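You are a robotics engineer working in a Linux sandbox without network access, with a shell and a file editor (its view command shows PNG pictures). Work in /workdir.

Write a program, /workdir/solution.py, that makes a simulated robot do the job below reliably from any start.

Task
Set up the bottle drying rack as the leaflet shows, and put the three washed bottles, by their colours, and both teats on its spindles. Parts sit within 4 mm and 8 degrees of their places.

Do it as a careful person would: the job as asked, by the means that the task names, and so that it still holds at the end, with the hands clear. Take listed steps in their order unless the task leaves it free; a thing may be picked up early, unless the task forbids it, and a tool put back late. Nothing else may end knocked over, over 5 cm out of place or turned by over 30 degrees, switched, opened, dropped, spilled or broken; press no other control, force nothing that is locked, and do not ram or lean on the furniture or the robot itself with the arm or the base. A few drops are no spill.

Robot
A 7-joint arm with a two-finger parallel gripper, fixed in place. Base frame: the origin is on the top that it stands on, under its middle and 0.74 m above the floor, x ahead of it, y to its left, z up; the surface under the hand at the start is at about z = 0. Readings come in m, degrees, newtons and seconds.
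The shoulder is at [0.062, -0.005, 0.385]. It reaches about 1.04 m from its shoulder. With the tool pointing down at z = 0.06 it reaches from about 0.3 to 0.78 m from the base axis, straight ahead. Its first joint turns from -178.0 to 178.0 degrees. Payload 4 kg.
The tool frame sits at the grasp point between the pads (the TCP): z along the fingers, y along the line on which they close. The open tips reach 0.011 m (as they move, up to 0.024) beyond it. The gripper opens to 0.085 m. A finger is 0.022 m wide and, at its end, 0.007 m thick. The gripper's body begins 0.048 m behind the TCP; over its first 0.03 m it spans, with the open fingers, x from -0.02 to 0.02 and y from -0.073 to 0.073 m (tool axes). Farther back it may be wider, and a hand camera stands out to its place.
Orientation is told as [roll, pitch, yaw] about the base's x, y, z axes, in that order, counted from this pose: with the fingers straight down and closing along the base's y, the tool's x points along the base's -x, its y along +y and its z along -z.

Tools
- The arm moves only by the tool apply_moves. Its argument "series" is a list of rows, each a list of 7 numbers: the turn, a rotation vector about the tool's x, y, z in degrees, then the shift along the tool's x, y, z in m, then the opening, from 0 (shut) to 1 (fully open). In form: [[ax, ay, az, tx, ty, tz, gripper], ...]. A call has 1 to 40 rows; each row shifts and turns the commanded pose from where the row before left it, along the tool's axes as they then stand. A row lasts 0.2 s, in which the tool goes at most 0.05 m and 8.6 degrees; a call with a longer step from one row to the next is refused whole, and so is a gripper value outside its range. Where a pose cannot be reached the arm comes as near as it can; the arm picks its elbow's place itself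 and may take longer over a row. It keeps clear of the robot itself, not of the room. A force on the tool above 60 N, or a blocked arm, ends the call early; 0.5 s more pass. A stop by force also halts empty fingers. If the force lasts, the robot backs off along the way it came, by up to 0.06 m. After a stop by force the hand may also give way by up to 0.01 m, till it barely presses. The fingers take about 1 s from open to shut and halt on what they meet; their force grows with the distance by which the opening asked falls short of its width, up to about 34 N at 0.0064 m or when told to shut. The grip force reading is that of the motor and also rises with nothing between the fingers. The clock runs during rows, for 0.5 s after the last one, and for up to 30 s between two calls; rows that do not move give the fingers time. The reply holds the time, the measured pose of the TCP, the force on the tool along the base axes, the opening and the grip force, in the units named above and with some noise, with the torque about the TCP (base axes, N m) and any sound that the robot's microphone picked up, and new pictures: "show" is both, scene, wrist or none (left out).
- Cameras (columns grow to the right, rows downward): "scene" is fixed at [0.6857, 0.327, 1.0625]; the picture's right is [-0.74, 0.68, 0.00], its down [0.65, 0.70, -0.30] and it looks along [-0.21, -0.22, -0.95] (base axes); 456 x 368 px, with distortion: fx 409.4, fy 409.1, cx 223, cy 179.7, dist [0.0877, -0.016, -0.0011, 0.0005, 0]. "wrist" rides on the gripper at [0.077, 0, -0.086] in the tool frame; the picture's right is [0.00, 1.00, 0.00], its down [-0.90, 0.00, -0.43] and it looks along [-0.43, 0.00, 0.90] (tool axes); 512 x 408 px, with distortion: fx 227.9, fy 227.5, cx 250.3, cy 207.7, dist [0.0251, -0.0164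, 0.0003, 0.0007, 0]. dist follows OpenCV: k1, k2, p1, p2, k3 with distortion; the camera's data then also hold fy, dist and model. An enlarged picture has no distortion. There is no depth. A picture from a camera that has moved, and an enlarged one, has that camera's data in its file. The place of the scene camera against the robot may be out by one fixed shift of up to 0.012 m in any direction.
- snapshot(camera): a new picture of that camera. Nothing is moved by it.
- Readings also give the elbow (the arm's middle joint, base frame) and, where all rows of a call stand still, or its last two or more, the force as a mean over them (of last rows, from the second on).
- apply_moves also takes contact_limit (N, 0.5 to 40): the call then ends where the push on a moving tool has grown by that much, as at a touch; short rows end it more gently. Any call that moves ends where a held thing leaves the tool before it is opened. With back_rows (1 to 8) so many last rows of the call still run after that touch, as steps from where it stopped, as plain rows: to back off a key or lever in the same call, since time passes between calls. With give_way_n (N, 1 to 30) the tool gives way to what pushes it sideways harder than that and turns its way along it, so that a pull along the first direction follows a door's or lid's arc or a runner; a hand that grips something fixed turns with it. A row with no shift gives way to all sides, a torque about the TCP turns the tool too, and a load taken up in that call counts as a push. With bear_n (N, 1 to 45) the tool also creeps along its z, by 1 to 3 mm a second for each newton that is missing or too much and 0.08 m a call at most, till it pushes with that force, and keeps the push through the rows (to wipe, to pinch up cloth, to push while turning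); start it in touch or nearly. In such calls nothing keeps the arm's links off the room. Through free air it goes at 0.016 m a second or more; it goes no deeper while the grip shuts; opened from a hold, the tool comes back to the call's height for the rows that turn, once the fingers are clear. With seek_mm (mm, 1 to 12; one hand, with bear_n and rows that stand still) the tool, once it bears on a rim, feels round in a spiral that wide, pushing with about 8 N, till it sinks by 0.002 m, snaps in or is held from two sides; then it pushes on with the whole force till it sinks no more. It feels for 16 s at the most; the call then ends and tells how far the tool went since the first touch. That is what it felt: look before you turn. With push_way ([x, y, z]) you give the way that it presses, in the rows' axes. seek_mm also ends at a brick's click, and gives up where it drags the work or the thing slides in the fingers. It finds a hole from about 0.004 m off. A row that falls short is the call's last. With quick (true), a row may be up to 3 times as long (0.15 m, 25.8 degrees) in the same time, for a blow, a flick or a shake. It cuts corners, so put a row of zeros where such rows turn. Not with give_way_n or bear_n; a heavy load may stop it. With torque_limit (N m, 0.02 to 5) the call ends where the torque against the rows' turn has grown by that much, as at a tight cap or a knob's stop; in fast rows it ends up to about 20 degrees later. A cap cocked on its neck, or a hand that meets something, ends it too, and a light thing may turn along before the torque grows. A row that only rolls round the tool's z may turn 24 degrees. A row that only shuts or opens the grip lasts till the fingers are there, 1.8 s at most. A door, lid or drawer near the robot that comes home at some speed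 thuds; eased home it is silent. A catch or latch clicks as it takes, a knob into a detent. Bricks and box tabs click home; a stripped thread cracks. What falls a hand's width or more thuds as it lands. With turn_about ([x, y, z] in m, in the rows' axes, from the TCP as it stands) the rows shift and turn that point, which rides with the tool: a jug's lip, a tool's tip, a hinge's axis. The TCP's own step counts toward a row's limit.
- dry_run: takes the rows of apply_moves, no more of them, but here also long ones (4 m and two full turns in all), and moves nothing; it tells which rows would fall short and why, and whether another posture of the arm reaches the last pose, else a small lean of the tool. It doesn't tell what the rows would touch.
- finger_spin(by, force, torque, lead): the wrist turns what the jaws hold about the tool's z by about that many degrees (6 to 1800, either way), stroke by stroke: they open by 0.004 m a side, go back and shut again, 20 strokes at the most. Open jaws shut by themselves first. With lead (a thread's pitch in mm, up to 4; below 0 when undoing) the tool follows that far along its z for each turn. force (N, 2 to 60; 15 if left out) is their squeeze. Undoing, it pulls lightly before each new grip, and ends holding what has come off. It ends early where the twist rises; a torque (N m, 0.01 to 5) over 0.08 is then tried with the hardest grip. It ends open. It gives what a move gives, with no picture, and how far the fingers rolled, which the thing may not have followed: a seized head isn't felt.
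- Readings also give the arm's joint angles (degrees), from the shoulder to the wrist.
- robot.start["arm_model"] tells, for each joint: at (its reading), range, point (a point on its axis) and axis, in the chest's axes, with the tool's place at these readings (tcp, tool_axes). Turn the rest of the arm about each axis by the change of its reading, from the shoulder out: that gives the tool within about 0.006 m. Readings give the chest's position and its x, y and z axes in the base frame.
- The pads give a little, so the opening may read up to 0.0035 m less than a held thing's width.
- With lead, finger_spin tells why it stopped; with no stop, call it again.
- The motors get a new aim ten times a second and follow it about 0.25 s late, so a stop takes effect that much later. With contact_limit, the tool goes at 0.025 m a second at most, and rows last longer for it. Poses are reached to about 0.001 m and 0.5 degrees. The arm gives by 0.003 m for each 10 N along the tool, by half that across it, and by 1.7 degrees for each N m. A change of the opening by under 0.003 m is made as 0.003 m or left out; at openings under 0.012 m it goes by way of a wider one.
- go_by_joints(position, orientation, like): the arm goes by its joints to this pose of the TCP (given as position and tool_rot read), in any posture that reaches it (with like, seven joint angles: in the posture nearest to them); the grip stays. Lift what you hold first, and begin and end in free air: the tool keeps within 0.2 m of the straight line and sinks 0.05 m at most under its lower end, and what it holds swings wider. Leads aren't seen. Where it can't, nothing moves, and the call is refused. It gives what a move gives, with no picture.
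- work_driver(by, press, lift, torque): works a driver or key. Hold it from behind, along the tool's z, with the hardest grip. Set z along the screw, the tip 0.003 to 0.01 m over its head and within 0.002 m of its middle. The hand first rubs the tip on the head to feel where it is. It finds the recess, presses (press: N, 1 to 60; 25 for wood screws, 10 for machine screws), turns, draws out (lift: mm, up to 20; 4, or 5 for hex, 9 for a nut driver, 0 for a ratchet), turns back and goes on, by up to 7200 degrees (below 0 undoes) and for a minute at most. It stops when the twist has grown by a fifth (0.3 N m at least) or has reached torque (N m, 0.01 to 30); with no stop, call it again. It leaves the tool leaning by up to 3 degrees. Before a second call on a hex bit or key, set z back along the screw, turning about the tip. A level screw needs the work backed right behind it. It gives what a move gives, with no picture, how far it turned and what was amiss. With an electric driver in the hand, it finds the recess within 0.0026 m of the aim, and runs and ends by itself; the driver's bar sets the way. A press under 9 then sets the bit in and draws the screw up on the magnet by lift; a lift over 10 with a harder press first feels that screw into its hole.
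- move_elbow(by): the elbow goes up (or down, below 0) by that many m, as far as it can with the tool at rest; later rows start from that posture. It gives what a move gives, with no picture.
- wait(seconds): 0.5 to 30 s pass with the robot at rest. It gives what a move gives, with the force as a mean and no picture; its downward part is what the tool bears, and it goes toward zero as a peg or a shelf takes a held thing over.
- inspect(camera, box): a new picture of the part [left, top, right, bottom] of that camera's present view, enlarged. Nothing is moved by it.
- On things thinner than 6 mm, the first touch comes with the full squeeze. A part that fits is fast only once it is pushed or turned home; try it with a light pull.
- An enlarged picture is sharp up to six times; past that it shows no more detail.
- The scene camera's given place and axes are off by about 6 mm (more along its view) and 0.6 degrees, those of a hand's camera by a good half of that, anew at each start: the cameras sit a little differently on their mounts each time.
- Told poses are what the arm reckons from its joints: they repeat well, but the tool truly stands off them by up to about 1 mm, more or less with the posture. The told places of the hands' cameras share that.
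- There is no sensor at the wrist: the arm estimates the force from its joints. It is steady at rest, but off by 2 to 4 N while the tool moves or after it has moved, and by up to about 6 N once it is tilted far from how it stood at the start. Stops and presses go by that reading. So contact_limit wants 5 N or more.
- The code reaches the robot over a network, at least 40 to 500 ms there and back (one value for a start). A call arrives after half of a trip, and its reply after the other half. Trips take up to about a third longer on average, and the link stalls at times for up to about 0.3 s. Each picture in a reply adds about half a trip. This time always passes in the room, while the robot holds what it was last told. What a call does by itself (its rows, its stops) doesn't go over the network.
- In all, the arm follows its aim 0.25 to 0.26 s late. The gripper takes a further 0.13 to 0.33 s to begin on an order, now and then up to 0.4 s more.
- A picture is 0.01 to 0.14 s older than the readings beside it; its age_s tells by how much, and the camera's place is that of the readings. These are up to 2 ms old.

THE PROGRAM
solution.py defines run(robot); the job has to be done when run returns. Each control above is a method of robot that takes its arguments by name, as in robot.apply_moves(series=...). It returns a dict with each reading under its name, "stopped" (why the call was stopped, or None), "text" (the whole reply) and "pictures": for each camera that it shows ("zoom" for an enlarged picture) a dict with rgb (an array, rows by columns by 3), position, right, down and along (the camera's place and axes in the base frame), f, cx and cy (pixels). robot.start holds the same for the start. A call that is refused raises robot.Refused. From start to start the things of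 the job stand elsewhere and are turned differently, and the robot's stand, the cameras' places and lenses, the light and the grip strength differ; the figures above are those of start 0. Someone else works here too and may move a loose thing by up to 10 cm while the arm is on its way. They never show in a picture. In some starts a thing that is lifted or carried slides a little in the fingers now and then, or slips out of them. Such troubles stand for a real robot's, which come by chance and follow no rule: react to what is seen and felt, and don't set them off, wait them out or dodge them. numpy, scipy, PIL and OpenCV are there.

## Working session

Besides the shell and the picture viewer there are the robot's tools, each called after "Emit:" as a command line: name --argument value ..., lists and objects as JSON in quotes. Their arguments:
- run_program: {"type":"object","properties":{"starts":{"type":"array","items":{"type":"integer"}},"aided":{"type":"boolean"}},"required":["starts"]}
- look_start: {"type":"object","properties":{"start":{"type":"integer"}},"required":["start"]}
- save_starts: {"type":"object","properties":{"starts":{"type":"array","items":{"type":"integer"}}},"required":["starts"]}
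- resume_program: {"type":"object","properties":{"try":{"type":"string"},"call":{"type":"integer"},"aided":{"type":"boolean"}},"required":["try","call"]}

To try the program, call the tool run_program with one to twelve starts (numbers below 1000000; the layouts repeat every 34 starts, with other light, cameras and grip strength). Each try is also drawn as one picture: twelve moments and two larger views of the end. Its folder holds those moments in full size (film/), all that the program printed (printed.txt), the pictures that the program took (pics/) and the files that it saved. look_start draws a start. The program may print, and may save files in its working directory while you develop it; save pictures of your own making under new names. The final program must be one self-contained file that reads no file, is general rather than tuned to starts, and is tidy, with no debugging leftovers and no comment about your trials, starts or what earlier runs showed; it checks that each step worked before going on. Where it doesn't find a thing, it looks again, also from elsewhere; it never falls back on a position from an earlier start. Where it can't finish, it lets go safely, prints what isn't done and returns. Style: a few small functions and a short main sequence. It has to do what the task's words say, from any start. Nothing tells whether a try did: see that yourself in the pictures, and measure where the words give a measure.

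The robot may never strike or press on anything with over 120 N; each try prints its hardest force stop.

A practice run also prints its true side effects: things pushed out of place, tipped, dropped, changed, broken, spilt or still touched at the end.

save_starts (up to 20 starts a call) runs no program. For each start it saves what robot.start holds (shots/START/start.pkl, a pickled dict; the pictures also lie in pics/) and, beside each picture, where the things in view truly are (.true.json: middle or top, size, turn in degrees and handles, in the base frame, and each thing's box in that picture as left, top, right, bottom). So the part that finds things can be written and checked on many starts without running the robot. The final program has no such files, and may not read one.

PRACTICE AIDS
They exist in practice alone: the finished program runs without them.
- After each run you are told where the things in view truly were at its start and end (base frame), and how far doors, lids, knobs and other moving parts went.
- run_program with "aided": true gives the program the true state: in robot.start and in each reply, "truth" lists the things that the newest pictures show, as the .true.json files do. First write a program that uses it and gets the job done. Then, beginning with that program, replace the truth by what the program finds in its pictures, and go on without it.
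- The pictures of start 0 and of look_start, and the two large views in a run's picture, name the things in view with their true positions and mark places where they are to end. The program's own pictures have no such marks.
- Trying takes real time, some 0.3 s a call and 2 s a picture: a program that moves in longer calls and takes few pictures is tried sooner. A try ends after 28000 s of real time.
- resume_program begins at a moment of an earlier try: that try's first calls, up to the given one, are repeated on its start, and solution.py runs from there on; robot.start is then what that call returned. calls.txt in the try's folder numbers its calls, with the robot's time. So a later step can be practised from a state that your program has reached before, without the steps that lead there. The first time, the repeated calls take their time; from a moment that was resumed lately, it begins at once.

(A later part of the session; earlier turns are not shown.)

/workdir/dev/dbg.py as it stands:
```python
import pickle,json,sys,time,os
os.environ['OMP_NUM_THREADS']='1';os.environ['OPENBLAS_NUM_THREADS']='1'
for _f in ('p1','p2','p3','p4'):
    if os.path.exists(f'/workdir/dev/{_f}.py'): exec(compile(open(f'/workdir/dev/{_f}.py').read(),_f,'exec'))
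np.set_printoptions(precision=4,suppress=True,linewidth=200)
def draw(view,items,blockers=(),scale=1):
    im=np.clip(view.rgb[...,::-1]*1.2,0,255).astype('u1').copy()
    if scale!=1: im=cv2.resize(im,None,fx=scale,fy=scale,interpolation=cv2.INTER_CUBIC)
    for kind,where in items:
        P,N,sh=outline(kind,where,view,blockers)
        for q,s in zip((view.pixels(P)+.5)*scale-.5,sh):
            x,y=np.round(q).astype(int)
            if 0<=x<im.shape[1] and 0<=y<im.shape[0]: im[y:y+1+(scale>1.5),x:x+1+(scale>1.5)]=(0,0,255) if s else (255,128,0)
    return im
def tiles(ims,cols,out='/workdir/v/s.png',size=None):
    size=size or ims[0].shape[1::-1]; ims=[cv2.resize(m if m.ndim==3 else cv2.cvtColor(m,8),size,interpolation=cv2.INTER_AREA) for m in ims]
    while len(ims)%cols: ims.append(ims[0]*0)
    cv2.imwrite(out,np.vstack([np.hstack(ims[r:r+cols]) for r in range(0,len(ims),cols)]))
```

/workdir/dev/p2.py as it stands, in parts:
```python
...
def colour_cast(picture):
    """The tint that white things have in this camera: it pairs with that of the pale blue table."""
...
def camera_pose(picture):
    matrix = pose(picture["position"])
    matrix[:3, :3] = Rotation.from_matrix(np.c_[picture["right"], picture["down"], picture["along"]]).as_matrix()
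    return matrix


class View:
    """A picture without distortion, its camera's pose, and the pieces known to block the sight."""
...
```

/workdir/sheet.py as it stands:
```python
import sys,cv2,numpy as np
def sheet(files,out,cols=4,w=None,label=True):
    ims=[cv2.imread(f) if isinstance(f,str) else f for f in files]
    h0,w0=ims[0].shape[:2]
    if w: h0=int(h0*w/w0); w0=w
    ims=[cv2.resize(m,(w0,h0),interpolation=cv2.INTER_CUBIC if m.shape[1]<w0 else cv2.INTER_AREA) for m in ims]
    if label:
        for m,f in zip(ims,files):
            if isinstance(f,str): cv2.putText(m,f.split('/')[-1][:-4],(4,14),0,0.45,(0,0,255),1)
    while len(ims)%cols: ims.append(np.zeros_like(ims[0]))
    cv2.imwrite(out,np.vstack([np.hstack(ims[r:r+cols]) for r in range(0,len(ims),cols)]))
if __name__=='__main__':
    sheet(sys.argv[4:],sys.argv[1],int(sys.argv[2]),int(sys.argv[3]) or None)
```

```bash
cd /workdir && cat dev/x3.py dev/x4.py dev/t3.py dev/t4.py && cat runs/007_start4/printed.txt | tail -80 && ls runs/007_start4 && cat shots/4/pics/*scene*.true.json | head -c 5000
```

```text
def exact(a,p,R=None,n=2):
    for i in range(n): r=a.go(p,R)
    return r
def look(a,robot):
    r=robot.snapshot(camera='scene'); t=r['truth']; t=t['things'] if isinstance(t,dict) else t
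    for x in t:
        if 'tray' not in x['name'] and 'leaflet' not in x['name'] and abs(x['centre'][0]-0.407)<0.13: print('   ',x['name'],x['centre'],x['yaw'],x['tilt'],x['foot_top_z'])
def carry(a,robot,p,az,g0,g1,q,az2,tag,h=0.16,lim=12):
    print('==',tag)
    p=np.array(p);q=np.array(q)
    a.g=g0; a.go([*p[:2],max(h,a.p[2])],tool(az)); a.go(p+[0,0,0.03]); exact(a,p); a.grip(g1)
    a.go([*p[:2],h]); a.go([*q[:2],h],tool(az2)); exact(a,q+[0,0,0.022],tool(az2))
    a.snap('wrist',tag); a.zoom('wrist',None,q*[1,1,0]+[0,0,0.04],0.05,tag)
    r=a.go(q-[0,0,0.004],step=0.003,contact_limit=lim); print(r['text'][:600] if tag in('grate','tall0') else '')
    r=a.note(robot.wait(seconds=0.5)); print('force',r['contact_force'],a.p)
    a.grip(g0); a.go([*q[:2],h])
def run(robot):
    a=Arm(robot)
    a.go([0.407,-0.28,0.3],tool(180))
    a.go([0.407,-0.28,0.3],tool(-90))
    for i in range(3):
        for s in (1,-1):
            r=robot.apply_moves(series=[[0,0,0,s*0.03,s*0.02,s*0.03,1]]*3); print(r['position'],r['tool_rot'])
            if i==0:
                r=robot.apply_moves(series=[[0,0,0,0,0,0,1]]*2); print(' still',r['position'],r['tool_rot'])
    a.note(r)
    B=np.array([0.407,-0.258+0.010,0])
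    carry(a,robot,[0.089+0.033,-0.26,0.040],-90,0.45,0,B+[0,-0.033,0.048],-179.9,'grate',h=0.11); look(a,robot)
    a.go(B+[0,-0.03,0.2],tool(-90)); a.zoom('wrist',None,B+[0,0,0.02],0.1,'seated')
    for i,(y,u) in enumerate(((-0.336,-0.075),(-0.26,0),(-0.184,0.075))):
        carry(a,robot,[0.584,y,0.090],-90,0.45,0,B+[u,0.027,0.090+0.016],-90,'tall%d'%i,h=0.21)
    look(a,robot)
    for i,(y,u) in enumerate(((-0.346,0.064),(-0.292,-0.064))):
        carry(a,robot,[0.205,y,0.050],0,0.65,0,B+[u,-0.033,0.050+0.016],-90,'purple%d'%i,h=0.16)
    look(a,robot)
    a.save()
def shot(a,pt,az,d,half,tag,tilt=0,off=10):
    R=tool(az,tilt); p=np.array(pt)-R@np.array([0.077-d*np.tan(np.radians(off)),0,-0.086+d])
    z=max(a.p[2],p[2],0.17); a.go([*a.p[:2],z]); a.go([*p[:2],z],R); a.go(p,R); a.go(p,R)
    a.zoom('wrist',None,pt,half,tag)
def run(robot):
    a=Arm(robot)
    a.go([0.407,-0.28,0.3],tool(180))
    a.go([0.407,-0.28,0.3],tool(-90))
    a.snap('wrist','cast')
    B=[0.407,-0.248,0.015]; G=[0.089,-0.26,0.012]
    for az,d,h in ((-150,.26,.13),(-90,.22,.095),(0,.28,.13)): shot(a,B,az,d,h,'base')
    for az,d,h in ((0,.22,.09),(-45,.26,.12),(-90,.27,.12),(-170,.22,.09)): shot(a,G,az,d,h,'grate',off=12)
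    a.zoom('wrist',None,G,0.05,'grate'); a.zoom('wrist',None,np.array(G)+[0,0.07,0],0.04,'grate')
    for az,tilt,off in ((-90,0,20),(0,-20,15),(0,-35,20)):
        shot(a,[0.205,-0.346,0.028],az,.15,.035,'short',tilt,off); shot(a,[0.205,-0.236,0.025],az,.15,.035,'teat',tilt,off)
    for az,tilt,off in ((-90,0,15),(-90,-25,15)):
        shot(a,[0.584,-0.336,0.045],az,.19,.06,'tall',tilt,off); shot(a,[0.677,-0.336,0.06],az,.2,.07,'bottle',tilt,off)
    # light grips on the teat
    a.go([0.5,-0.33,0.2],tool(-45)); a.g=0.55; a.go([0.205,-0.236,0.15],tool(0)); a.go([0.205,-0.236,0.05]); a.go([0.205,-0.236,0.032],step=0.01); a.go([0.205,-0.236,0.032])
    for w in (0.036,0.033,0.030,0.027):
        a.grip(w/0.085); a.go(a.p+[0,0,0.02]); a.zoom('wrist',None,a.p+[0,0,-0.015],0.03,'squeeze'); a.go([0.205,-0.236,0.032]); a.grip(0.55)
    a.save()
exec(open('/workdir/dev/dbg.py').read())
L=pickle.load(open('runs/008_start4/log.pkl','rb'))
cast=colour_cast(L[0]['pic'])
def V(e,fix=np.eye(4)): return View(e['pic'],camera_pose(e['pic'])@fix,cast)
G0=pose((.089,-.26,.004),(0,0,90))
loose=(.005,.005,.005,1,1,2)
obs=[];rows=[]
for e in L:
    if e['tag']!='grate': continue
    v=V(e)
    best=max((fit(GRATE,pose((dx,dy,-.004))@G0,v,loose,reach=.004) for dx in(-.003,.003) for dy in (-.003,.003)),key=lambda r:r[1])
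    W,s=fit(GRATE,best[0],v,loose,reach=.002)
    print(e['pic']['f'],'%.2f'%s,(W[:3,3]-G0[:3,3])*1e3,turn_of(W@inv(G0))); obs.append((v.camera,inv(v.camera)@W))
    P,N,sh=outline(GRATE,W,v); P,N=P[sh],N[sh]; o,c=edge_offsets(v,'green',P,N,.0012)
    p=placed(inv(W),P)*1e3; n=N@W[:3,:3]; ok=c>.5; out=[]
    for y in (-60,-52,-41,-25,19,35,52,60):
        m=ok&(abs(p[:,1]-y)<.01)&(abs(n[:,1])>.5)
        if m.sum()>5: out.append('y%d/z%d:%.2f'%(y,np.median(p[m,2]),np.median(o[m])*1e3))
    for name,sel in (('inner',abs(p[:,0])<100),('101',abs(abs(p[:,0])-101)<.01),('105',abs(p[:,0])>104.9)):
      for z in (0,8):
        m=ok&sel&(abs(n[:,0])>.5)&(abs(p[:,2]-z)<.01)
        if m.sum()>5: out.append('%s/z%d:%.2f'%(name,z,np.median(o[m])*1e3))
    m=ok&(abs(p[:,0])<100)&(abs(n[:,0])>.5)
    print('   ',*out,'scale',np.polyfit(p[m,0],o[m]*1e3*np.sign(n[m,0]),1)[0]*100)
def res(x):
    G=pose([x[6],x[7],.004],(0,0,x[8])); fix=pose(x[:3],x[3:6]); C=block((-105,105),(-60,60),(8,))
    return np.concatenate([(placed(c@fix@m,C)-placed(G,C)).ravel() for c,m in obs[:4]])*1e3
r=least_squares(res,[0,0,0,0,0,0,.089,-.26,90]); print(r.x,r.fun.reshape(4,4,3).mean(1),np.std(r.fun))
np.save('/tmp/fix4.npy',pose(r.x[:3],r.x[3:6]))
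fix=pose(r.x[:3],r.x[3:6]); ims=[]
K=dict(base=(BASE,(.407,-.248,0)),short=(SHORT,(.205,-.346,.004)),teat=(TEAT,(.205,-.236,.004)),tall=(TALL,(.584,-.336,.004)),bottle=(YELLOW,(.677,-.336,.004)),squeeze=(TEAT,(.205,-.236,.024)))
for e in L:
    if e['tag'] in K:
        k,p=K[e['tag']]; v=V(e,fix); W,s=fit(k,pose(p),v,(.003,.003,.0005,.1,.1,1)); print(e['tag'],'%.2f'%s,(W[:3,3]-p)*1e3,turn_of(W)); ims.append(draw(v,[(k,W)]+([(TAB,W)] if k is BASE else []),scale=2))
tiles(ims[:16],4,size=(490,392))
exec(open('/workdir/dev/dbg.py').read())
L=pickle.load(open('runs/008_start4/log.pkl','rb'))
cast=colour_cast(L[0]['pic']); fix=np.load('/tmp/fix4.npy')
def V(e): return View(e['pic'],camera_pose(e['pic'])@fix,cast)
import scipy.optimize as so
def opt(tag,colour,make,x0,p,skip=()):
    vs=[V(e) for e in L if e['tag']==tag]; x=np.array(x0,float); Ws=[pose(p)]*len(vs)
    for it in range(5):
        k=Kind('k',colour,make(x)); Ws=[fit(k,W,v,(.003,.003,.001,.1,.1,.1),reach=.001 if it else .002)[0] for W,v in zip(Ws,vs)]
        tg=[]
        for W,v in zip(Ws,vs):
            P,N,sh=outline(k,W,v); o,c=edge_offsets(v,colour,P,N,.0015); m=sh&(c>.3); tg.append((P+o[:,None]*N)[m])
        def res(y):
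            k=Kind('k',colour,make(y[:len(x)])); out=[]
            for i,(W,v,Q) in enumerate(zip(Ws,vs,tg)):
                W=pose(y[len(x)+3*i:][:3]*1e-3)@W
                out.append(np.min([((Q-v.eye)@rim_of(placed(W,pc),v.eye)[2].T).max(1) for pc in k.pieces],0)*1e3)
            return np.r_[np.concatenate(out),(y[:len(x)]-x0)*.5,y[len(x):]*.5]
        r=least_squares(res,np.r_[x,np.zeros(3*len(vs))],loss='cauchy',f_scale=.2,diff_step=None,x_scale=1,method='trf',jac='2-point',max_nfev=15); x=r.x[:len(x)]
    print(tag,x.round(1),np.median(abs(r.fun)).round(3),[((W[:3,3]-p)*1e3).round(1) for W in Ws])
opt('teat','cream',lambda x:[lathe((x[0],0),(x[0],x[1])),lathe((x[2],3),(x[3],13),(x[4],18),(x[5],23),(x[6],28)),lathe((x[7],27),(x[8],38),(x[9],41))],[23,3,18.5,18,16.5,12.5,6,5.5,6.3,4],np.array((.2055,-.236,.004)))
opt('short','purple',lambda x:[lathe((x[0]-1,0),(x[0],1),(x[0],x[1]),(8.7,12)),lathe((x[2],12),(x[3],32)),lathe((7.7,32),(x[4],x[5]),(x[4],x[6])),lathe((x[7],40),(x[7],46),(x[8],48))],[17,8,8.7,7.7,19,36,40,11.4,9.5],np.array((.2055,-.346,.004)))
opt('bottle','yellow',lambda x:[lathe((x[0],0),(x[0],16)),lathe((x[0],x[1]),(x[2],x[3]),(x[4],x[5]),(x[6],108))],[20,16,26,30,26,106,24],np.array((.678,-.336,.004)))
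e=[e for e in L if e['tag']=='tall'][1]; v=V(e); print(v.rgb[58:84:2,262].astype(int).T, v.likeness('white')[58:84:2,262].round(2))
chest axes: [[1.0, 0.0, 0.0], [0.0, 1.0, 0.0], [0.0, 0.0, 1.0]]
stopped in row 9: the force on the tool changed by as much as was asked; the commanded pose now lies on the row's line, as far along as the tool got
force [-1.1, -0.4, 0.9] [ 0.3317 -0.2209  0.1059]
grip 61.6 0.0389 0.1 [-1.1, -0.6, 0.5]
go t=63.1 [ 0.3322 -0.2208  0.2102] err mm [0.2 0.2 0.2] deg [-0.  -0.1  0. ] [-33.9, 22.7, 6.8, 121.0, -4.4, 36.3, -46.2] [-0.7, -0.4, -0.9] 0.0389
== tall1
go t=65.9 [ 0.5838 -0.2597  0.2094] err mm [-0.2  0.3 -0.8] deg [ 0.   0.1 -0. ] [-23.0, 47.3, 6.9, 71.6, -5.8, 61.6, -59.5] [1.9, -1.0, -0.7] 0.0389
go t=67.2 [ 0.584  -0.2599  0.1202] err mm [0.  0.1 0.2] deg [ 0.1 -0.  -0. ] [-23.1, 54.5, 6.7, 75.1, -7.0, 51.0, -58.6] [-1.4, -1.0, 1.9] 0.0389
go t=68.0 [ 0.584  -0.26    0.0906] err mm [0.  0.  0.6] deg [-0.1  0.   0. ] [-23.1, 57.2, 6.5, 75.5, -7.4, 47.8, -58.4] [-0.5, -0.3, -0.4] 0.0389
go t=68.9 [ 0.5839 -0.26    0.0889] err mm [-0.1  0.  -1.1] deg [0. 0. 0.] [-23.1, 57.3, 6.5, 75.5, -7.4, 47.7, -58.3] [-0.9, 0.3, -1.4] 0.0389
grip 70.4 0.0119 25.9 [0.2, -1.8, -1.8]
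go t=72.6 [ 0.5841 -0.2604  0.2083] err mm [ 0.1 -0.4 -1.7] deg [0. 0. 0.] [-23.2, 47.5, 6.6, 71.4, -5.5, 61.6, -59.7] [0.2, -0.8, 0.8] 0.0119
go t=75.0 [ 0.4069 -0.2211  0.2103] err mm [-0.1 -0.1  0.3] deg [ 0.   0.1 -0. ] [-27.5, 28.7, 7.2, 109.6, -5.0, 42.2, -52.4] [0.7, -3.0, 0.1] 0.0119
go t=76.4 [ 0.4079 -0.2211  0.1281] err mm [ 0.9 -0.1  0.1] deg [ 0.   0.1 -0. ] [-28.5, 38.5, 5.8, 113.0, -7.4, 28.9, -50.5] [0.7, -0.2, 1.1] 0.0119
go t=77.5 [ 0.407  -0.2216  0.1284] err mm [ 0.  -0.6  0.4] deg [ 0.   0.1 -0. ] [-28.6, 38.5, 5.8, 113.1, -7.4, 28.9, -50.3] [0.7, -0.7, 0.5] 0.0119
STOP stopped in row 9: the force on the tool changed by as much as was asked; the commanded pose now lies on the row's line, as far along as the tool got
go t=81.0 [ 0.4065 -0.2206  0.1069] err mm [-0.5  0.4  4.9] deg [ 0.   0.1 -0. ] [-28.9, 41.3, 5.4, 113.7, -8.0, 25.5, -49.9] [-0.7, -0.8, 2.1] 0.0119

force [-0.5, -0.9, 1.7] [ 0.4066 -0.2207  0.1069]
grip 83.4 0.0389 0.1 [-0.4, -0.9, 1.3]
go t=84.7 [ 0.4071 -0.2208  0.2103] err mm [0.1 0.2 0.3] deg [-0.2 -0.3  0. ] [-26.5, 28.5, 8.5, 110.1, -6.1, 41.6, -51.5] [-0.2, -1.0, 0.4] 0.0389
== tall2
go t=87.1 [ 0.5828 -0.1836  0.2101] err mm [-1.2  0.4 -0.2] deg [-0.1 -0.1  0. ] [-15.1, 43.4, 7.8, 79.7, -6.4, 57.2, -65.7] [1.2, -0.1, -1.3] 0.0389
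go t=88.5 [ 0.5834 -0.184   0.12  ] err mm [-0.6  0.   0. ] deg [0.4 0.2 0. ] [-15.6, 51.5, 7.2, 82.5, -8.0, 46.8, -64.4] [-1.0, -0.3, -1.2] 0.0389
go t=89.5 [ 0.5838 -0.1843  0.0901] err mm [-0.2 -0.3  0.1] deg [0. 0. 0.] [-15.7, 54.4, 7.0, 82.8, -8.6, 43.5, -64.0] [-0.2, 0.0, 0.5] 0.0389
go t=90.4 [ 0.5847 -0.1835  0.09  ] err mm [0.7 0.5 0. ] deg [0. 0. 0.] [-15.6, 54.5, 7.0, 82.7, -8.6, 43.6, -64.0] [-0.6, 0.8, 0.8] 0.0389
grip 92.1 0.0119 25.5 [-0.6, 0.7, 0.8]
go t=94.3 [ 0.584  -0.184   0.2096] err mm [ 0.   0.  -0.4] deg [0. 0. 0.] [-14.7, 43.9, 8.8, 78.9, -7.5, 58.0, -64.9] [0.5, -0.3, 1.0] 0.0119
go t=95.6 [ 0.4816 -0.2206  0.2096] err mm [-0.4  0.4 -0.4] deg [-0.3 -0.2  0. ] [-21.5, 34.9, 9.3, 97.4, -6.9, 47.9, -56.2] [0.7, -0.8, -1.4] 0.0119
go t=97.6 [ 0.4834 -0.2209  0.129 ] err mm [1.4 0.1 1. ] deg [0.1 0.2 0. ] [-23.5, 43.5, 6.4, 99.7, -7.3, 37.4, -56.0] [0.4, -0.9, -1.3] 0.0119
go t=98.5 [ 0.4817 -0.2208  0.1278] err mm [-0.3  0.2 -0.2] deg [0.1 0.2 0. ] [-23.7, 43.5, 6.4, 100.1, -7.3, 37.1, -55.8] [-0.3, -1.4, 1.1] 0.0119
go t=101.4 [ 0.4814 -0.2213  0.1068] err mm [-0.6 -0.3  4.8] deg [ 0.1 -0.  -0. ] [-24.1, 45.9, 6.0, 100.4, -7.8, 34.3, -55.2] [-2.4, 1.8, 11.6] 0.0119

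force [-2.2, 1.8, 11.5] [ 0.4815 -0.2213  0.1068]
grip 104.3 0.0389 0.0 [1.1, -0.4, 1.1]
go t=105.7 [ 0.4815 -0.2211  0.2048] err mm [-0.5 -0.1 -5.2] deg [-0.1 -0.2 -0. ] [-22.4, 35.5, 8.3, 97.4, -6.5, 47.6, -56.4] [0.7, -0.6, -0.6] 0.0389
    white drip base [0.406, -0.258, 0.013] 0.0 0 [0.0, 0.025]
    green rack grate [0.406, -0.248, 0.031] 0.0 0 [0.013, 0.049]
    tall white spindle [0.332, -0.22, 0.068] 0.0 0 [0.021, 0.115]
    tall white spindle [0.406, -0.221, 0.068] 0.0 0 [0.021, 0.115]
    tall white spindle [0.48, -0.222, 0.068] 0.0 0 [0.021, 0.115]
== purple0
go t=109.2 [ 0.2052 -0.3457  0.2046] err mm [ 0.2  0.3 -0.2] deg [0.1 0.  0.1] [-80.4, 27.4, -17.5, 116.1, 12.8, 38.5, 54.8] [0.4, -0.6, -0.2] 0.0557
go t=110.6 [ 0.2049 -0.346   0.0799] err mm [-0.1  0.  -0.1] deg [ 0.1  0.1 -0.1] [-73.4, 43.8, -8.3, 120.3, 19.5, 17.4, 48.7] [-1.0, -0.7, -1.3] 0.0557
go t=111.5 [ 0.2053 -0.3472  0.0556] err mm [ 0.3 -1.2  5.6] deg [ 0.3 -0.1 -0. ] [-72.5, 47.5, -6.8, 119.7, 20.3, 14.3, 48.2] [-1.8, -2.9, 11.1] 0.0577
go t=113.0 [ 0.2049 -0.3463  0.0466] err mm [-0.1 -0.3 -3.4] deg [ 0.  -0.1 -0. ] [-72.1, 48.8, -6.2, 119.9, 20.5, 12.7, 48.0] [1.3, -1.9, 6.3] 0.0592
grip 115.1 0.0368 24.9 [-0.5, 0.7, 3.0]
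go t=116.5 [ 0.2048 -0.3452  0.1586] err mm [-0.2  0.8 -1.4] deg [-0.1 -0.  -0.1] [-78.3, 32.9, -14.9, 118.7, 15.9, 30.3, 51.9] [-1.7, -0.3, -1.8] 0.0368
go t=119.8 [ 0.4711 -0.2801  0.1592] err mm [ 0.1  0.9 -0.8] deg [ 0.1 -0.1  0.2] [-26.0, 42.3, 13.5, 95.0, -13.2, 44.2, -44.2] [-1.3, -0.8, 0.4] 0.0368
go t=120.8 [ 0.4703 -0.2817  0.0885] err mm [-0.7 -0.7  0.5] deg [-0.  -0.2 -0.2] [-27.4, 49.7, 11.5, 96.6, -15.6, 35.0, -42.5] [-1.2, -2.5, 2.0] 0.0368
go t=121.7 [ 0.471  -0.2807  0.0878] err mm [ 0.   0.3 -0.2] deg [-0.4  0.2 -0.2] [-26.6, 49.9, 12.1, 96.4, -15.3, 35.2, -43.1] [-0.3, -1.7, 1.4] 0.0368
STOP stopped in row 9: the force on the tool changed by as much as was asked; the commanded pose now lies on the row's line, as far along as the tool got
go t=124.7 [ 0.4712 -0.2809  0.0725] err mm [ 0.2  0.1 10.5] deg [ 0.1 -0.   0. ] [-27.0, 51.6, 11.6, 96.4, -15.9, 33.5, -42.6] [1.9, -0.3, -1.3] 0.0368

force [1.9, -0.3, -1.3] [ 0.4713 -0.2811  0.073 ]
grip 127.2 0.0557 0.1 [1.9, -0.4, -1.1]
go t=128.7 [ 0.471  -0.2807  0.1601] err mm [0.  0.3 0.1] deg [0.3 0.1 0.1] [-25.2, 42.4, 14.6, 94.7, -13.6, 44.8, -44.3] [-1.6, -1.4, -0.1] 0.0557
== purple1
go t=131.8 [ 0.2042 -0.2932  0.1598] err mm [-0.8 -1.2 -0.3] deg [ 0.1 -0.2  0.1] [-73.9, 28.9, -12.8, 127.4, 14.2, 24.8, 49.9] [0.1, 0.4, 0.7] 0.0557
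go t=132.9 [ 0.2056 -0.2924  0.0796] err mm [ 0.6 -0.4 -0.4] deg [0.1 0.  0. ] [-67.5, 41.8, -4.8, 129.5, 18.4, 9.3, 45.8] [1.4, -0.6, -0.2] 0.0557
go t=133.8 [ 0.2043 -0.2924  0.0505] err mm [-0.7 -0.4  0.5] deg [-0.1 -0.  -0.1] [-65.7, 46.7, -2.0, 129.6, 19.1, 3.9, 45.3] [0.6, 0.0, 1.0] 0.0557
go t=134.7 [ 0.2055 -0.2922  0.0506] err mm [ 0.5 -0.2  0.6] deg [-0.1  0.  -0. ] [-65.4, 46.7, -2.0, 129.6, 19.0, 3.9, 45.1] [-0.1, 0.0, -0.1] 0.0557
grip 136.1 0.0368 25.6 [-0.1, 0.2, 0.4]
go t=137.5 [ 0.2055 -0.2915  0.1595] err mm [ 0.5  0.5 -0.5] deg [-0.1  0.  -0. ] [-74.0, 29.0, -13.3, 127.7, 15.0, 24.6, 48.7] [-0.1, -0.2, -0.8] 0.0368
go t=140.6 [ 0.3431 -0.2801  0.1589] err mm [ 0.1  0.9 -1.1] deg [0.1 0.  0.3] [-34.9, 33.9, 14.0, 114.9, -14.5, 33.0, -30.8] [-0.1, 0.5, 0.8] 0.0368
go t=141.7 [ 0.343  -0.2815  0.0881] err mm [ 0.  -0.5  0.1] deg [-0.1  0.  -0.1] [-38.1, 43.3, 9.8, 116.5, -18.3, 21.6, -27.8] [-1.8, 0.5, 0.6] 0.0368
go t=142.6 [ 0.343  -0.2813  0.0891] err mm [ 0.  -0.3  1.1] deg [-0.1  0.  -0.1] [-38.0, 43.1, 9.8, 116.6, -18.3, 21.6, -27.8] [0.1, -1.2, -0.6] 0.0368
STOP stopped in row 10: the force on the tool changed by as much as was asked; the commanded pose now lies on the row's line, as far along as the tool got
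go t=145.9 [ 0.3434 -0.2811  0.0677] err mm [ 0.4 -0.1  5.7] deg [-0.  -0.3  0.1] [-39.3, 46.1, 8.1, 116.7, -19.2, 18.2, -26.8] [-2.1, 0.2, 2.0] 0.0368

force [1.2, 0.6, 0.8] [ 0.3434 -0.2815  0.0678]
grip 148.5 0.0557 0.1 [0.0, -4.0, -0.4]
go t=150.6 [ 0.3427 -0.2809  0.1591] err mm [-0.3  0.1 -0.9] deg [0. 0. 0.] [-34.2, 33.8, 14.9, 115.1, -15.2, 32.9, -30.5] [-0.2, -0.7, -0.5] 0.0557
    white drip base [0.406, -0.258, 0.013] 0.0 0 [0.0, 0.025]
    green rack grate [0.405, -0.247, 0.031] 0.0 0 [0.013, 0.049]
    tall white spindle [0.331, -0.22, 0.068] 0.0 0 [0.021, 0.115]
    tall white spindle [0.405, -0.221, 0.068] 0.0 0 [0.021, 0.115]
    tall white spindle [0.479, -0.221, 0.068] 0.0 0 [0.021, 0.115]
    short purple spindle [0.467, -0.281, 0.045] -90.0 0 [0.021, 0.069]
    short purple spindle [0.343, -0.28, 0.045] -91.0 0 [0.021, 0.069]
calls.txt
film
film.png
log.pkl
pics
printed.txt
solution.py
{"time_s": 0.0, "things": [{"name": "white drip base", "centre": [0.407, -0.258, 0.013], "size": [0.22, 0.15, 0.025], "yaw": 0.0, "tilt": 0, "foot_top_z": [0.0, 0.025], "box": [183, 96, 270, 179]}, {"name": "green rack grate", "centre": [0.089, -0.26, 0.022], "size": [0.21, 0.12, 0.036], "yaw": 90.0, "tilt": 0, "foot_top_z": [0.004, 0.04], "box": [107, 30, 183, 109]}, {"name": "tall white spindle", "centre": [0.584, -0.336, 0.051], "size": [0.048, 0.046, 0.094], "yaw": 0.0, "tilt": 0, "foot_top_z": [0.004, 0.098], "box": [244, 193, 261, 211]}, {"name": "tall white spindle", "centre": [0.584, -0.26, 0.051], "size": [0.048, 0.046, 0.094], "yaw": 0.0, "tilt": 0, "foot_top_z": [0.004, 0.098], "box": [262, 174, 279, 191]}, {"name": "tall white spindle", "centre": [0.584, -0.184, 0.051], "size": [0.048, 0.046, 0.094], "yaw": 0.0, "tilt": 0, "foot_top_z": [0.004, 0.098], "box":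 [279, 153, 297, 172]}, {"name": "short purple spindle", "centre": [0.205, -0.346, 0.028], "size": [0.038, 0.037, 0.048], "yaw": 0.0, "tilt": 0, "foot_top_z": [0.004, 0.052], "box": [141, 105, 157, 122]}, {"name": "short purple spindle", "centre": [0.205, -0.292, 0.028], "size": [0.038, 0.037, 0.048], "yaw": 0.0, "tilt": 0, "foot_top_z": [0.004, 0.052], "box": [155, 91, 170, 109]}, {"name": "washed pink bottle", "centre": [0.775, -0.376, 0.054], "size": [0.052, 0.052, 0.108], "yaw": 114.0, "tilt": 0, "foot_top_z": [0.0, 0.108], "box": [288, 252, 315, 275]}, {"name": "washed blue bottle", "centre": [0.677, -0.184, 0.058], "size": [0.052, 0.052, 0.108], "yaw": 0.0, "tilt": 0, "foot_top_z": [0.004, 0.112], "box": [306, 168, 334, 193]}, {"name": "washed yellow bottle", "centre": [0.677, -0.336, 0.058], "size": [0.052, 0.052, 0.108], "yaw": 0.0, "tilt": 0, "foot_top_z": [0.004, 0.112], "box": [270, 213, 295, 235]}, {"name": "washed silicone teat", "centre": [0.205, -0.236, 0.025], "size": [0.046, 0.046, 0.041], "yaw": 0.0, "tilt": 0, "foot_top_z": [0.004, 0.045], "box": [170, 82, 186, 98]}, {"name": "washed silicone teat", "centre": [0.205, -0.176, 0.025], "size": [0.046, 0.046, 0.041], "yaw": 0.0, "tilt": 0, "foot_top_z": [0.004, 0.045], "box": [183, 67, 200, 83]}, {"name": "grate tray", "centre": [0.133, -0.26, 0.007], "size": [0.23, 0.24, 0.014], "yaw": 0.0, "tilt": 0, "foot_top_z": [0.0, 0.014], "box": [105, 26, 209, 133]}]}
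```

View /workdir/start0/pics/000_scene.png

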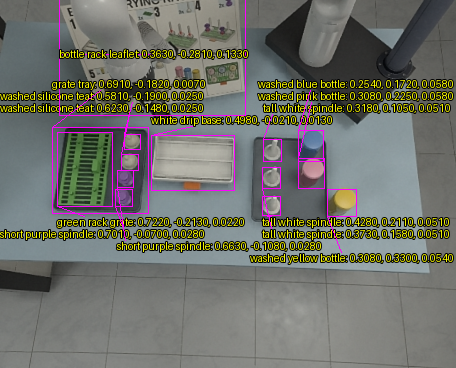

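```bash
cd /workdir && cat > dev/lay.py <<'E'
import json,glob,numpy as np,pickle
for s in range(34):
    T={}
    for f in sorted(glob.glob(f'shots/{s}/pics/*.true.json')):
        for t in json.load(open(f))['things']:
            k=(t['name'],tuple(t['centre'])); T[k]=t
    T=list(T.values())
    b=[t for t in T if 'base' in t['name']]
    g=[t for t in T if 'rack grate' in t['name']]
    st=pickle.load(open(f'shots/{s}/start.pkl','rb'))
    out=f"{s:2d} hand {np.round(st['position'],2)} "
    if b: out+=f"base {b[0]['centre'][:2]} {b[0]['yaw']:.0f} "
    if g: out+=f"grate {g[0]['centre'][:2]} {g[0]['yaw']:.0f} "
    for n in ('tall','short','teat','bottle '):
        out+=n+' '+','.join('%.2f'%np.hypot(t['centre'][0]-.06,t['centre'][1]) for t in T if (n in t['name']+' ' and 'tray' not in t['name'] and 'leaflet' not in t['name']))+' '
    print(out)
E
python3 dev/lay.py; python3 sheet.py v/s.png 4 456 $(for s in 1 5 9 13 16 17 21 25 28 30 32 33; do echo shots/$s/pics/000_scene.png; done)
```

```text
 0 hand [ 0.54 -0.09  0.31] base [0.498, -0.021] 134 grate [0.722, -0.213] -135 tall 0.42,0.35,0.28 short 0.64,0.61 teat 0.58,0.55 bottle  0.33,0.26,0.41 
 1 hand [ 0.37 -0.39  0.27] base [0.41, -0.266] 8 grate [0.089, -0.31] 90 tall 0.67,0.66,0.60 short 0.42,0.37 teat 0.32,0.27 bottle  0.79,0.71,0.75 
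 2 hand [0.41 0.11 0.27] base [0.497, -0.014] 143 grate [0.722, -0.213] -135 tall 0.41,0.33,0.27 short 0.64,0.61 teat 0.58,0.55 bottle  0.31,0.24,0.42 
 3 hand [ 0.54 -0.1   0.31] base [0.448, -0.356] -2 grate [0.139, -0.36] 90 tall 0.72,0.68,0.64 short 0.49,0.44 teat 0.39,0.34 bottle  0.88,0.72,0.80 
 4 hand [ 0.25 -0.39  0.34] base [0.407, -0.258] 0 grate [0.089, -0.26] 90 tall 0.62,0.58,0.56 short 0.38,0.33 teat 0.28,0.23 bottle  0.81,0.64,0.70 
 5 hand [ 0.2 -0.5  0.3] base [0.442, -0.249] 0 grate [0.139, -0.26] 90 tall 0.67,0.66,0.63 short 0.40,0.35 teat 0.31,0.26 bottle  0.83,0.71,0.75 
 6 hand [0.49 0.08 0.35] base [0.46, 0.36] 180 grate [0.761, 0.36] -90 tall 0.48,0.41,0.35 short 0.74,0.70 teat 0.67,0.65 bottle  0.38,0.31,0.48 
 7 hand [ 0.2  -0.5   0.29] base [0.39, -0.213] -5 grate [0.089, -0.26] 90 tall 0.62,0.62,0.56 short 0.38,0.33 teat 0.28,0.23 bottle  0.80,0.64,0.70 
 8 hand [ 0.54 -0.09  0.34] base [0.442, -0.303] 4 grate [0.139, -0.31] 90 tall 0.69,0.67,0.63 short 0.44,0.39 teat 0.35,0.30 bottle  0.74,0.73,0.85 
 9 hand [ 0.11 -0.53  0.24] base [0.392, -0.277] 5 grate [0.089, -0.31] 90 tall 0.68,0.63,0.59 short 0.42,0.37 teat 0.32,0.27 bottle  0.71,0.67,0.75 
10 hand [-0.04  0.5   0.31] base [0.292, 0.398] 95 grate [0.31, 0.089] 180 tall 0.70,0.66,0.63 short 0.39,0.35 teat 0.31,0.26 bottle  0.74,0.72,0.78 
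11 hand [ 0.51 -0.19  0.3 ] base [0.494, -0.013] 129 grate [0.722, -0.213] -135 tall 0.41,0.34,0.27 short 0.64,0.61 teat 0.58,0.55 bottle  0.32,0.27,0.37 
12 hand [0.44 0.18 0.28] base [0.497, 0.006] 134 grate [0.722, -0.213] -135 tall 0.41,0.34,0.25 short 0.64,0.61 teat 0.58,0.55 bottle  0.32,0.32,0.40 
13 hand [ 0.5  -0.16  0.3 ] base [0.495, -0.082] 135 grate [0.722, -0.283] -135 tall 0.39,0.32,0.26 short 0.66,0.63 teat 0.60,0.58 bottle  0.28,0.20,0.31 
14 hand [ 0.17 -0.46  0.35] base [0.443, -0.229] 7 grate [0.139, -0.26] 90 tall 0.67,0.63,0.60 short 0.40,0.35 teat 0.31,0.26 bottle  0.81,0.69,0.81 
15 hand [ 0.52 -0.23  0.29] base [0.339, -0.255] 11 grate [0.039, -0.31] 90 tall 0.64,0.59,0.55 short 0.41,0.35 teat 0.30,0.25 bottle  0.76,0.63,0.71 
16 hand [0.56 0.05 0.29] base [0.332, -0.246] 3 grate [0.039, -0.26] 90 tall 0.58,0.54,0.51 short 0.36,0.31 teat 0.25,0.20 bottle  0.75,0.57,0.66 
17 hand [0.54 0.09 0.35] base [0.421, 0.078] -46 grate [0.282, -0.156] 135 tall 0.64,0.60,0.57 short 0.39,0.34 teat 0.29,0.25 bottle  0.69,0.65,0.83 
18 hand [0.51 0.1  0.34] base [0.44, -0.26] 0 grate [0.139, -0.26] 90 tall 0.67,0.63,0.60 short 0.40,0.35 teat 0.31,0.26 bottle  0.80,0.69,0.75 
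19 hand [ 0.52 -0.14  0.26] base [0.435, -0.221] -2 grate [0.139, -0.26] 90 tall 0.67,0.68,0.61 short 0.40,0.35 teat 0.31,0.26 bottle  0.83,0.69,0.82 
20 hand [0.52 0.29 0.26] base [0.49, -0.075] 131 grate [0.722, -0.283] -135 tall 0.39,0.31,0.26 short 0.66,0.63 teat 0.60,0.58 bottle  0.33,0.21,0.35 
21 hand [ 0.46 -0.29  0.35] base [0.509, 0.0] 135 grate [0.722, -0.213] -135 tall 0.41,0.34,0.27 short 0.64,0.61 teat 0.58,0.55 bottle  0.29,0.24,0.44 
22 hand [ 0.4  -0.28  0.33] base [0.393, -0.25] 6 grate [0.089, -0.26] 90 tall 0.62,0.65,0.61 short 0.38,0.33 teat 0.28,0.23 bottle  0.79,0.76,0.70 
23 hand [ 0.51 -0.21  0.28] base [0.44, -0.233] 10 grate [0.139, -0.26] 90 tall 0.67,0.69,0.61 short 0.40,0.35 teat 0.31,0.26 bottle  0.80,0.69,0.75 
24 hand [0.5  0.22 0.26] base [0.49, -0.188] 1 grate [0.189, -0.21] 90 tall 0.69,0.66,0.64 short 0.38,0.34 teat 0.31,0.28 bottle  0.87,0.73,0.77 
25 hand [0.56 0.02 0.28] base [0.44, -0.26] 0 grate [0.139, -0.26] 90 tall 0.67,0.63,0.67 short 0.40,0.35 teat 0.31,0.26 bottle  0.72,0.79,0.84 
26 hand [ 0.4  -0.32  0.25] base [0.442, -0.333] 3 grate [0.139, -0.36] 90 tall 0.72,0.73,0.64 short 0.49,0.44 teat 0.39,0.34 bottle  0.84,0.71,0.80 
27 hand [ 0.48 -0.28  0.35] base [0.332, -0.337] 1 grate [0.039, -0.36] 90 tall 0.64,0.60,0.55 short 0.46,0.40 teat 0.35,0.29 bottle  0.74,0.64,0.72 
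28 hand [ 0.52 -0.17  0.3 ] base [0.44, -0.26] 0 grate [0.139, -0.26] 90 tall 0.67,0.63,0.60 short 0.40,0.35 teat 0.31,0.26 bottle  0.72,0.80,0.86 
29 hand [ 0.41 -0.23  0.25] base [0.403, -0.273] -3 grate [0.089, -0.31] 90 tall 0.65,0.62,0.61 short 0.42,0.37 teat 0.32,0.27 bottle  0.69,0.75,0.81 
30 hand [0.5  0.3  0.25] base [0.483, 0.015] 45 grate [0.282, -0.227] 135 tall 0.63,0.59,0.55 short 0.42,0.37 teat 0.31,0.26 bottle  0.67,0.76,0.81 
31 hand [ 0.39 -0.32  0.33] base [0.493, -0.088] 140 grate [0.722, -0.283] -135 tall 0.37,0.31,0.25 short 0.66,0.63 teat 0.60,0.58 bottle  0.27,0.20,0.32 
32 hand [ 0.49 -0.24  0.35] base [0.343, -0.352] 1 grate [0.039, -0.36] 90 tall 0.64,0.61,0.55 short 0.46,0.40 teat 0.35,0.29 bottle  0.74,0.61,0.84 
33 hand [ 0.53 -0.04  0.29] base [0.488, -0.174] -1 grate [0.189, -0.21] 90 tall 0.69,0.66,0.64 short 0.38,0.34 teat 0.31,0.28 bottle  0.86,0.73,0.77 
```

View /workdir/v/s.png

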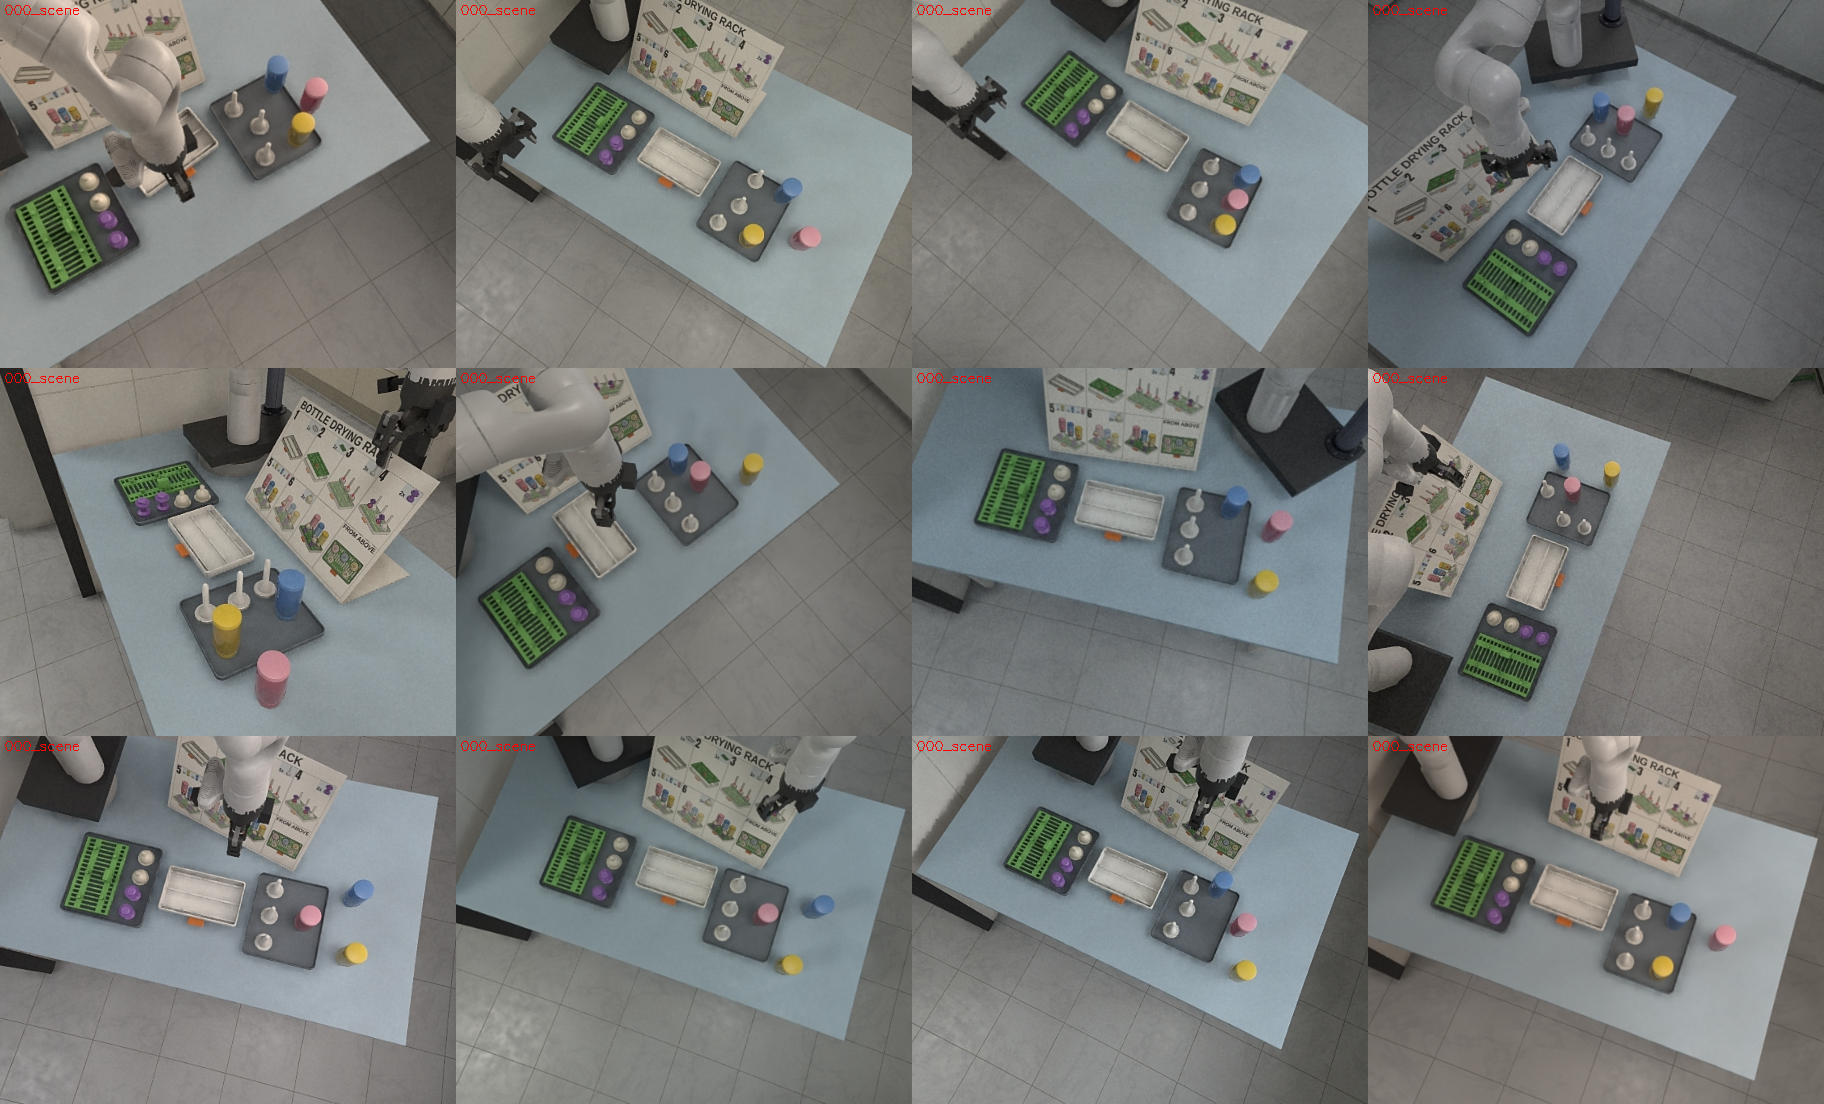

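```bash
cd /workdir && cat > dev/t5.py <<'E'
exec(open('/workdir/dev/dbg.py').read())
def shot(s,cam):
    st=pickle.load(open(f'shots/{s}/start.pkl','rb')); T=json.load(open(f'shots/{s}/pics/000_{cam}.true.json'))['things']
    return st['pictures'][cam],T
if __name__=='__main__':
  for s in range(0,34,2):
    pic,T=shot(s,'scene'); cast=colour_cast(pic); v=View(pic,camera_pose(pic),cast); out=f'{s:2d} '
    for name,key in (('tall','tall'),('teat','teat'),('base','drip base'),('leaf','leaflet'),('tray','bottle tray')):
        t=[t for t in T if key in t['name']]
        if not t: continue
        l,u,r,b=t[0]['box']; ti=v.tint[u:b,l:r].reshape(-1,2); br=v.bright[u:b,l:r].ravel()
        if not len(br): continue
        m=br>np.percentile(br,70) if name!='tray' else (br<np.percentile(br,40))&(br>np.percentile(br,15))
        if name in('base','leaf'): m=(norm(ti,axis=1)<.12)&(br>.5)
        out+=f'{name} {np.median(ti[m],0).round(2)} {np.median(br[m]):.2f} '
    print(out)
  L=pickle.load(open('runs/008_start4/log.pkl','rb')); cast=colour_cast(L[0]['pic'])
  ims=[]
  for tag,col in (('tall','white'),('teat','cream'),('base','white'),('bottle','yellow')):
    e=[e for e in L if e['tag']==tag][1]; v=View(e['pic'],camera_pose(e['pic']),cast)
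    ims+= [np.clip(v.rgb[...,::-1]*1.3,0,255).astype('u1'),(np.clip(1-norm(v.tint-PALE.get(col,(0,0)),axis=2)/.15,0,1)*255).astype('u1'),(np.clip(v.bright,0,1)*255).astype('u1')]
  tiles(ims,6,size=(320,255))
E
python3 dev/t5.py
```

```text
 0 tall [0. 0.] 0.99 teat [ 0.03 -0.06] 0.91 base [ 0.   -0.01] 0.96 
 2 tall [-0.    0.01] 1.01 teat [ 0.03 -0.06] 0.92 base [ 0.   -0.01] 0.85 tray [-0.07  0.07] 0.49 
 4 tall [ 0.01 -0.01] 0.91 teat [ 0.03 -0.06] 0.90 base [ 0. -0.] 0.90 
 6 tall [ 0.01 -0.  ] 1.04 teat [ 0.04 -0.06] 1.01 base [ 0. -0.] 0.93 
 8 tall [-0.    0.01] 0.87 teat [ 0.03 -0.05] 0.89 base [ 0.   -0.01] 0.88 leaf [ 0.   -0.01] 0.73 tray [-0.05  0.07] 0.50 
10 tall [-0.    0.01] 0.86 teat [ 0.03 -0.05] 1.12 base [ 0. -0.] 0.98 leaf [ 0.01 -0.01] 0.88 
12 tall [-0.01 -0.  ] 0.94 teat [ 0.03 -0.07] 1.01 base [ 0.   -0.01] 0.89 tray [-0.05  0.06] 0.51 
14 tall [-0.01  0.01] 0.95 teat [ 0.03 -0.06] 0.96 base [-0.  0.] 0.92 
16 tall [0.   0.01] 0.97 teat [ 0.03 -0.05] 0.98 base [-0.    0.01] 0.95 leaf [ 0.   -0.01] 0.86 tray [-0.08  0.09] 0.52 
18 tall [ 0.01 -0.01] 0.90 teat [ 0.03 -0.06] 0.92 base [ 0.01 -0.01] 0.91 leaf [ 0.01 -0.02] 0.86 
20 tall [-0.01  0.  ] 0.92 teat [ 0.03 -0.06] 1.00 base [ 0.01 -0.01] 0.88 tray [-0.06  0.07] 0.50 
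22 tall [-0.  0.] 0.82 teat [ 0.02 -0.04] 0.80 base [ 0. -0.] 0.89 tray [-0.06  0.07] 0.51 
24 tall [0.   0.01] 0.84 teat [ 0.03 -0.06] 0.92 base [ 0.01 -0.  ] 0.91 leaf [ 0.01 -0.01] 0.84 
26 tall [0. 0.] 0.88 teat [ 0.03 -0.06] 0.83 base [ 0. -0.] 0.87 tray [-0.05  0.06] 0.53 
28 tall [0. 0.] 1.03 teat [ 0.03 -0.06] 1.01 base [ 0. -0.] 0.97 tray [-0.06  0.07] 0.55 
30 tall [ 0.01 -0.  ] 0.95 teat [ 0.03 -0.06] 0.91 base [ 0.01 -0.01] 0.89 tray [-0.05  0.06] 0.55 
32 tall [0.   0.01] 1.01 teat [ 0.02 -0.04] 1.01 base [ 0.01 -0.01] 0.88 tray [-0.07  0.07] 0.51 
```

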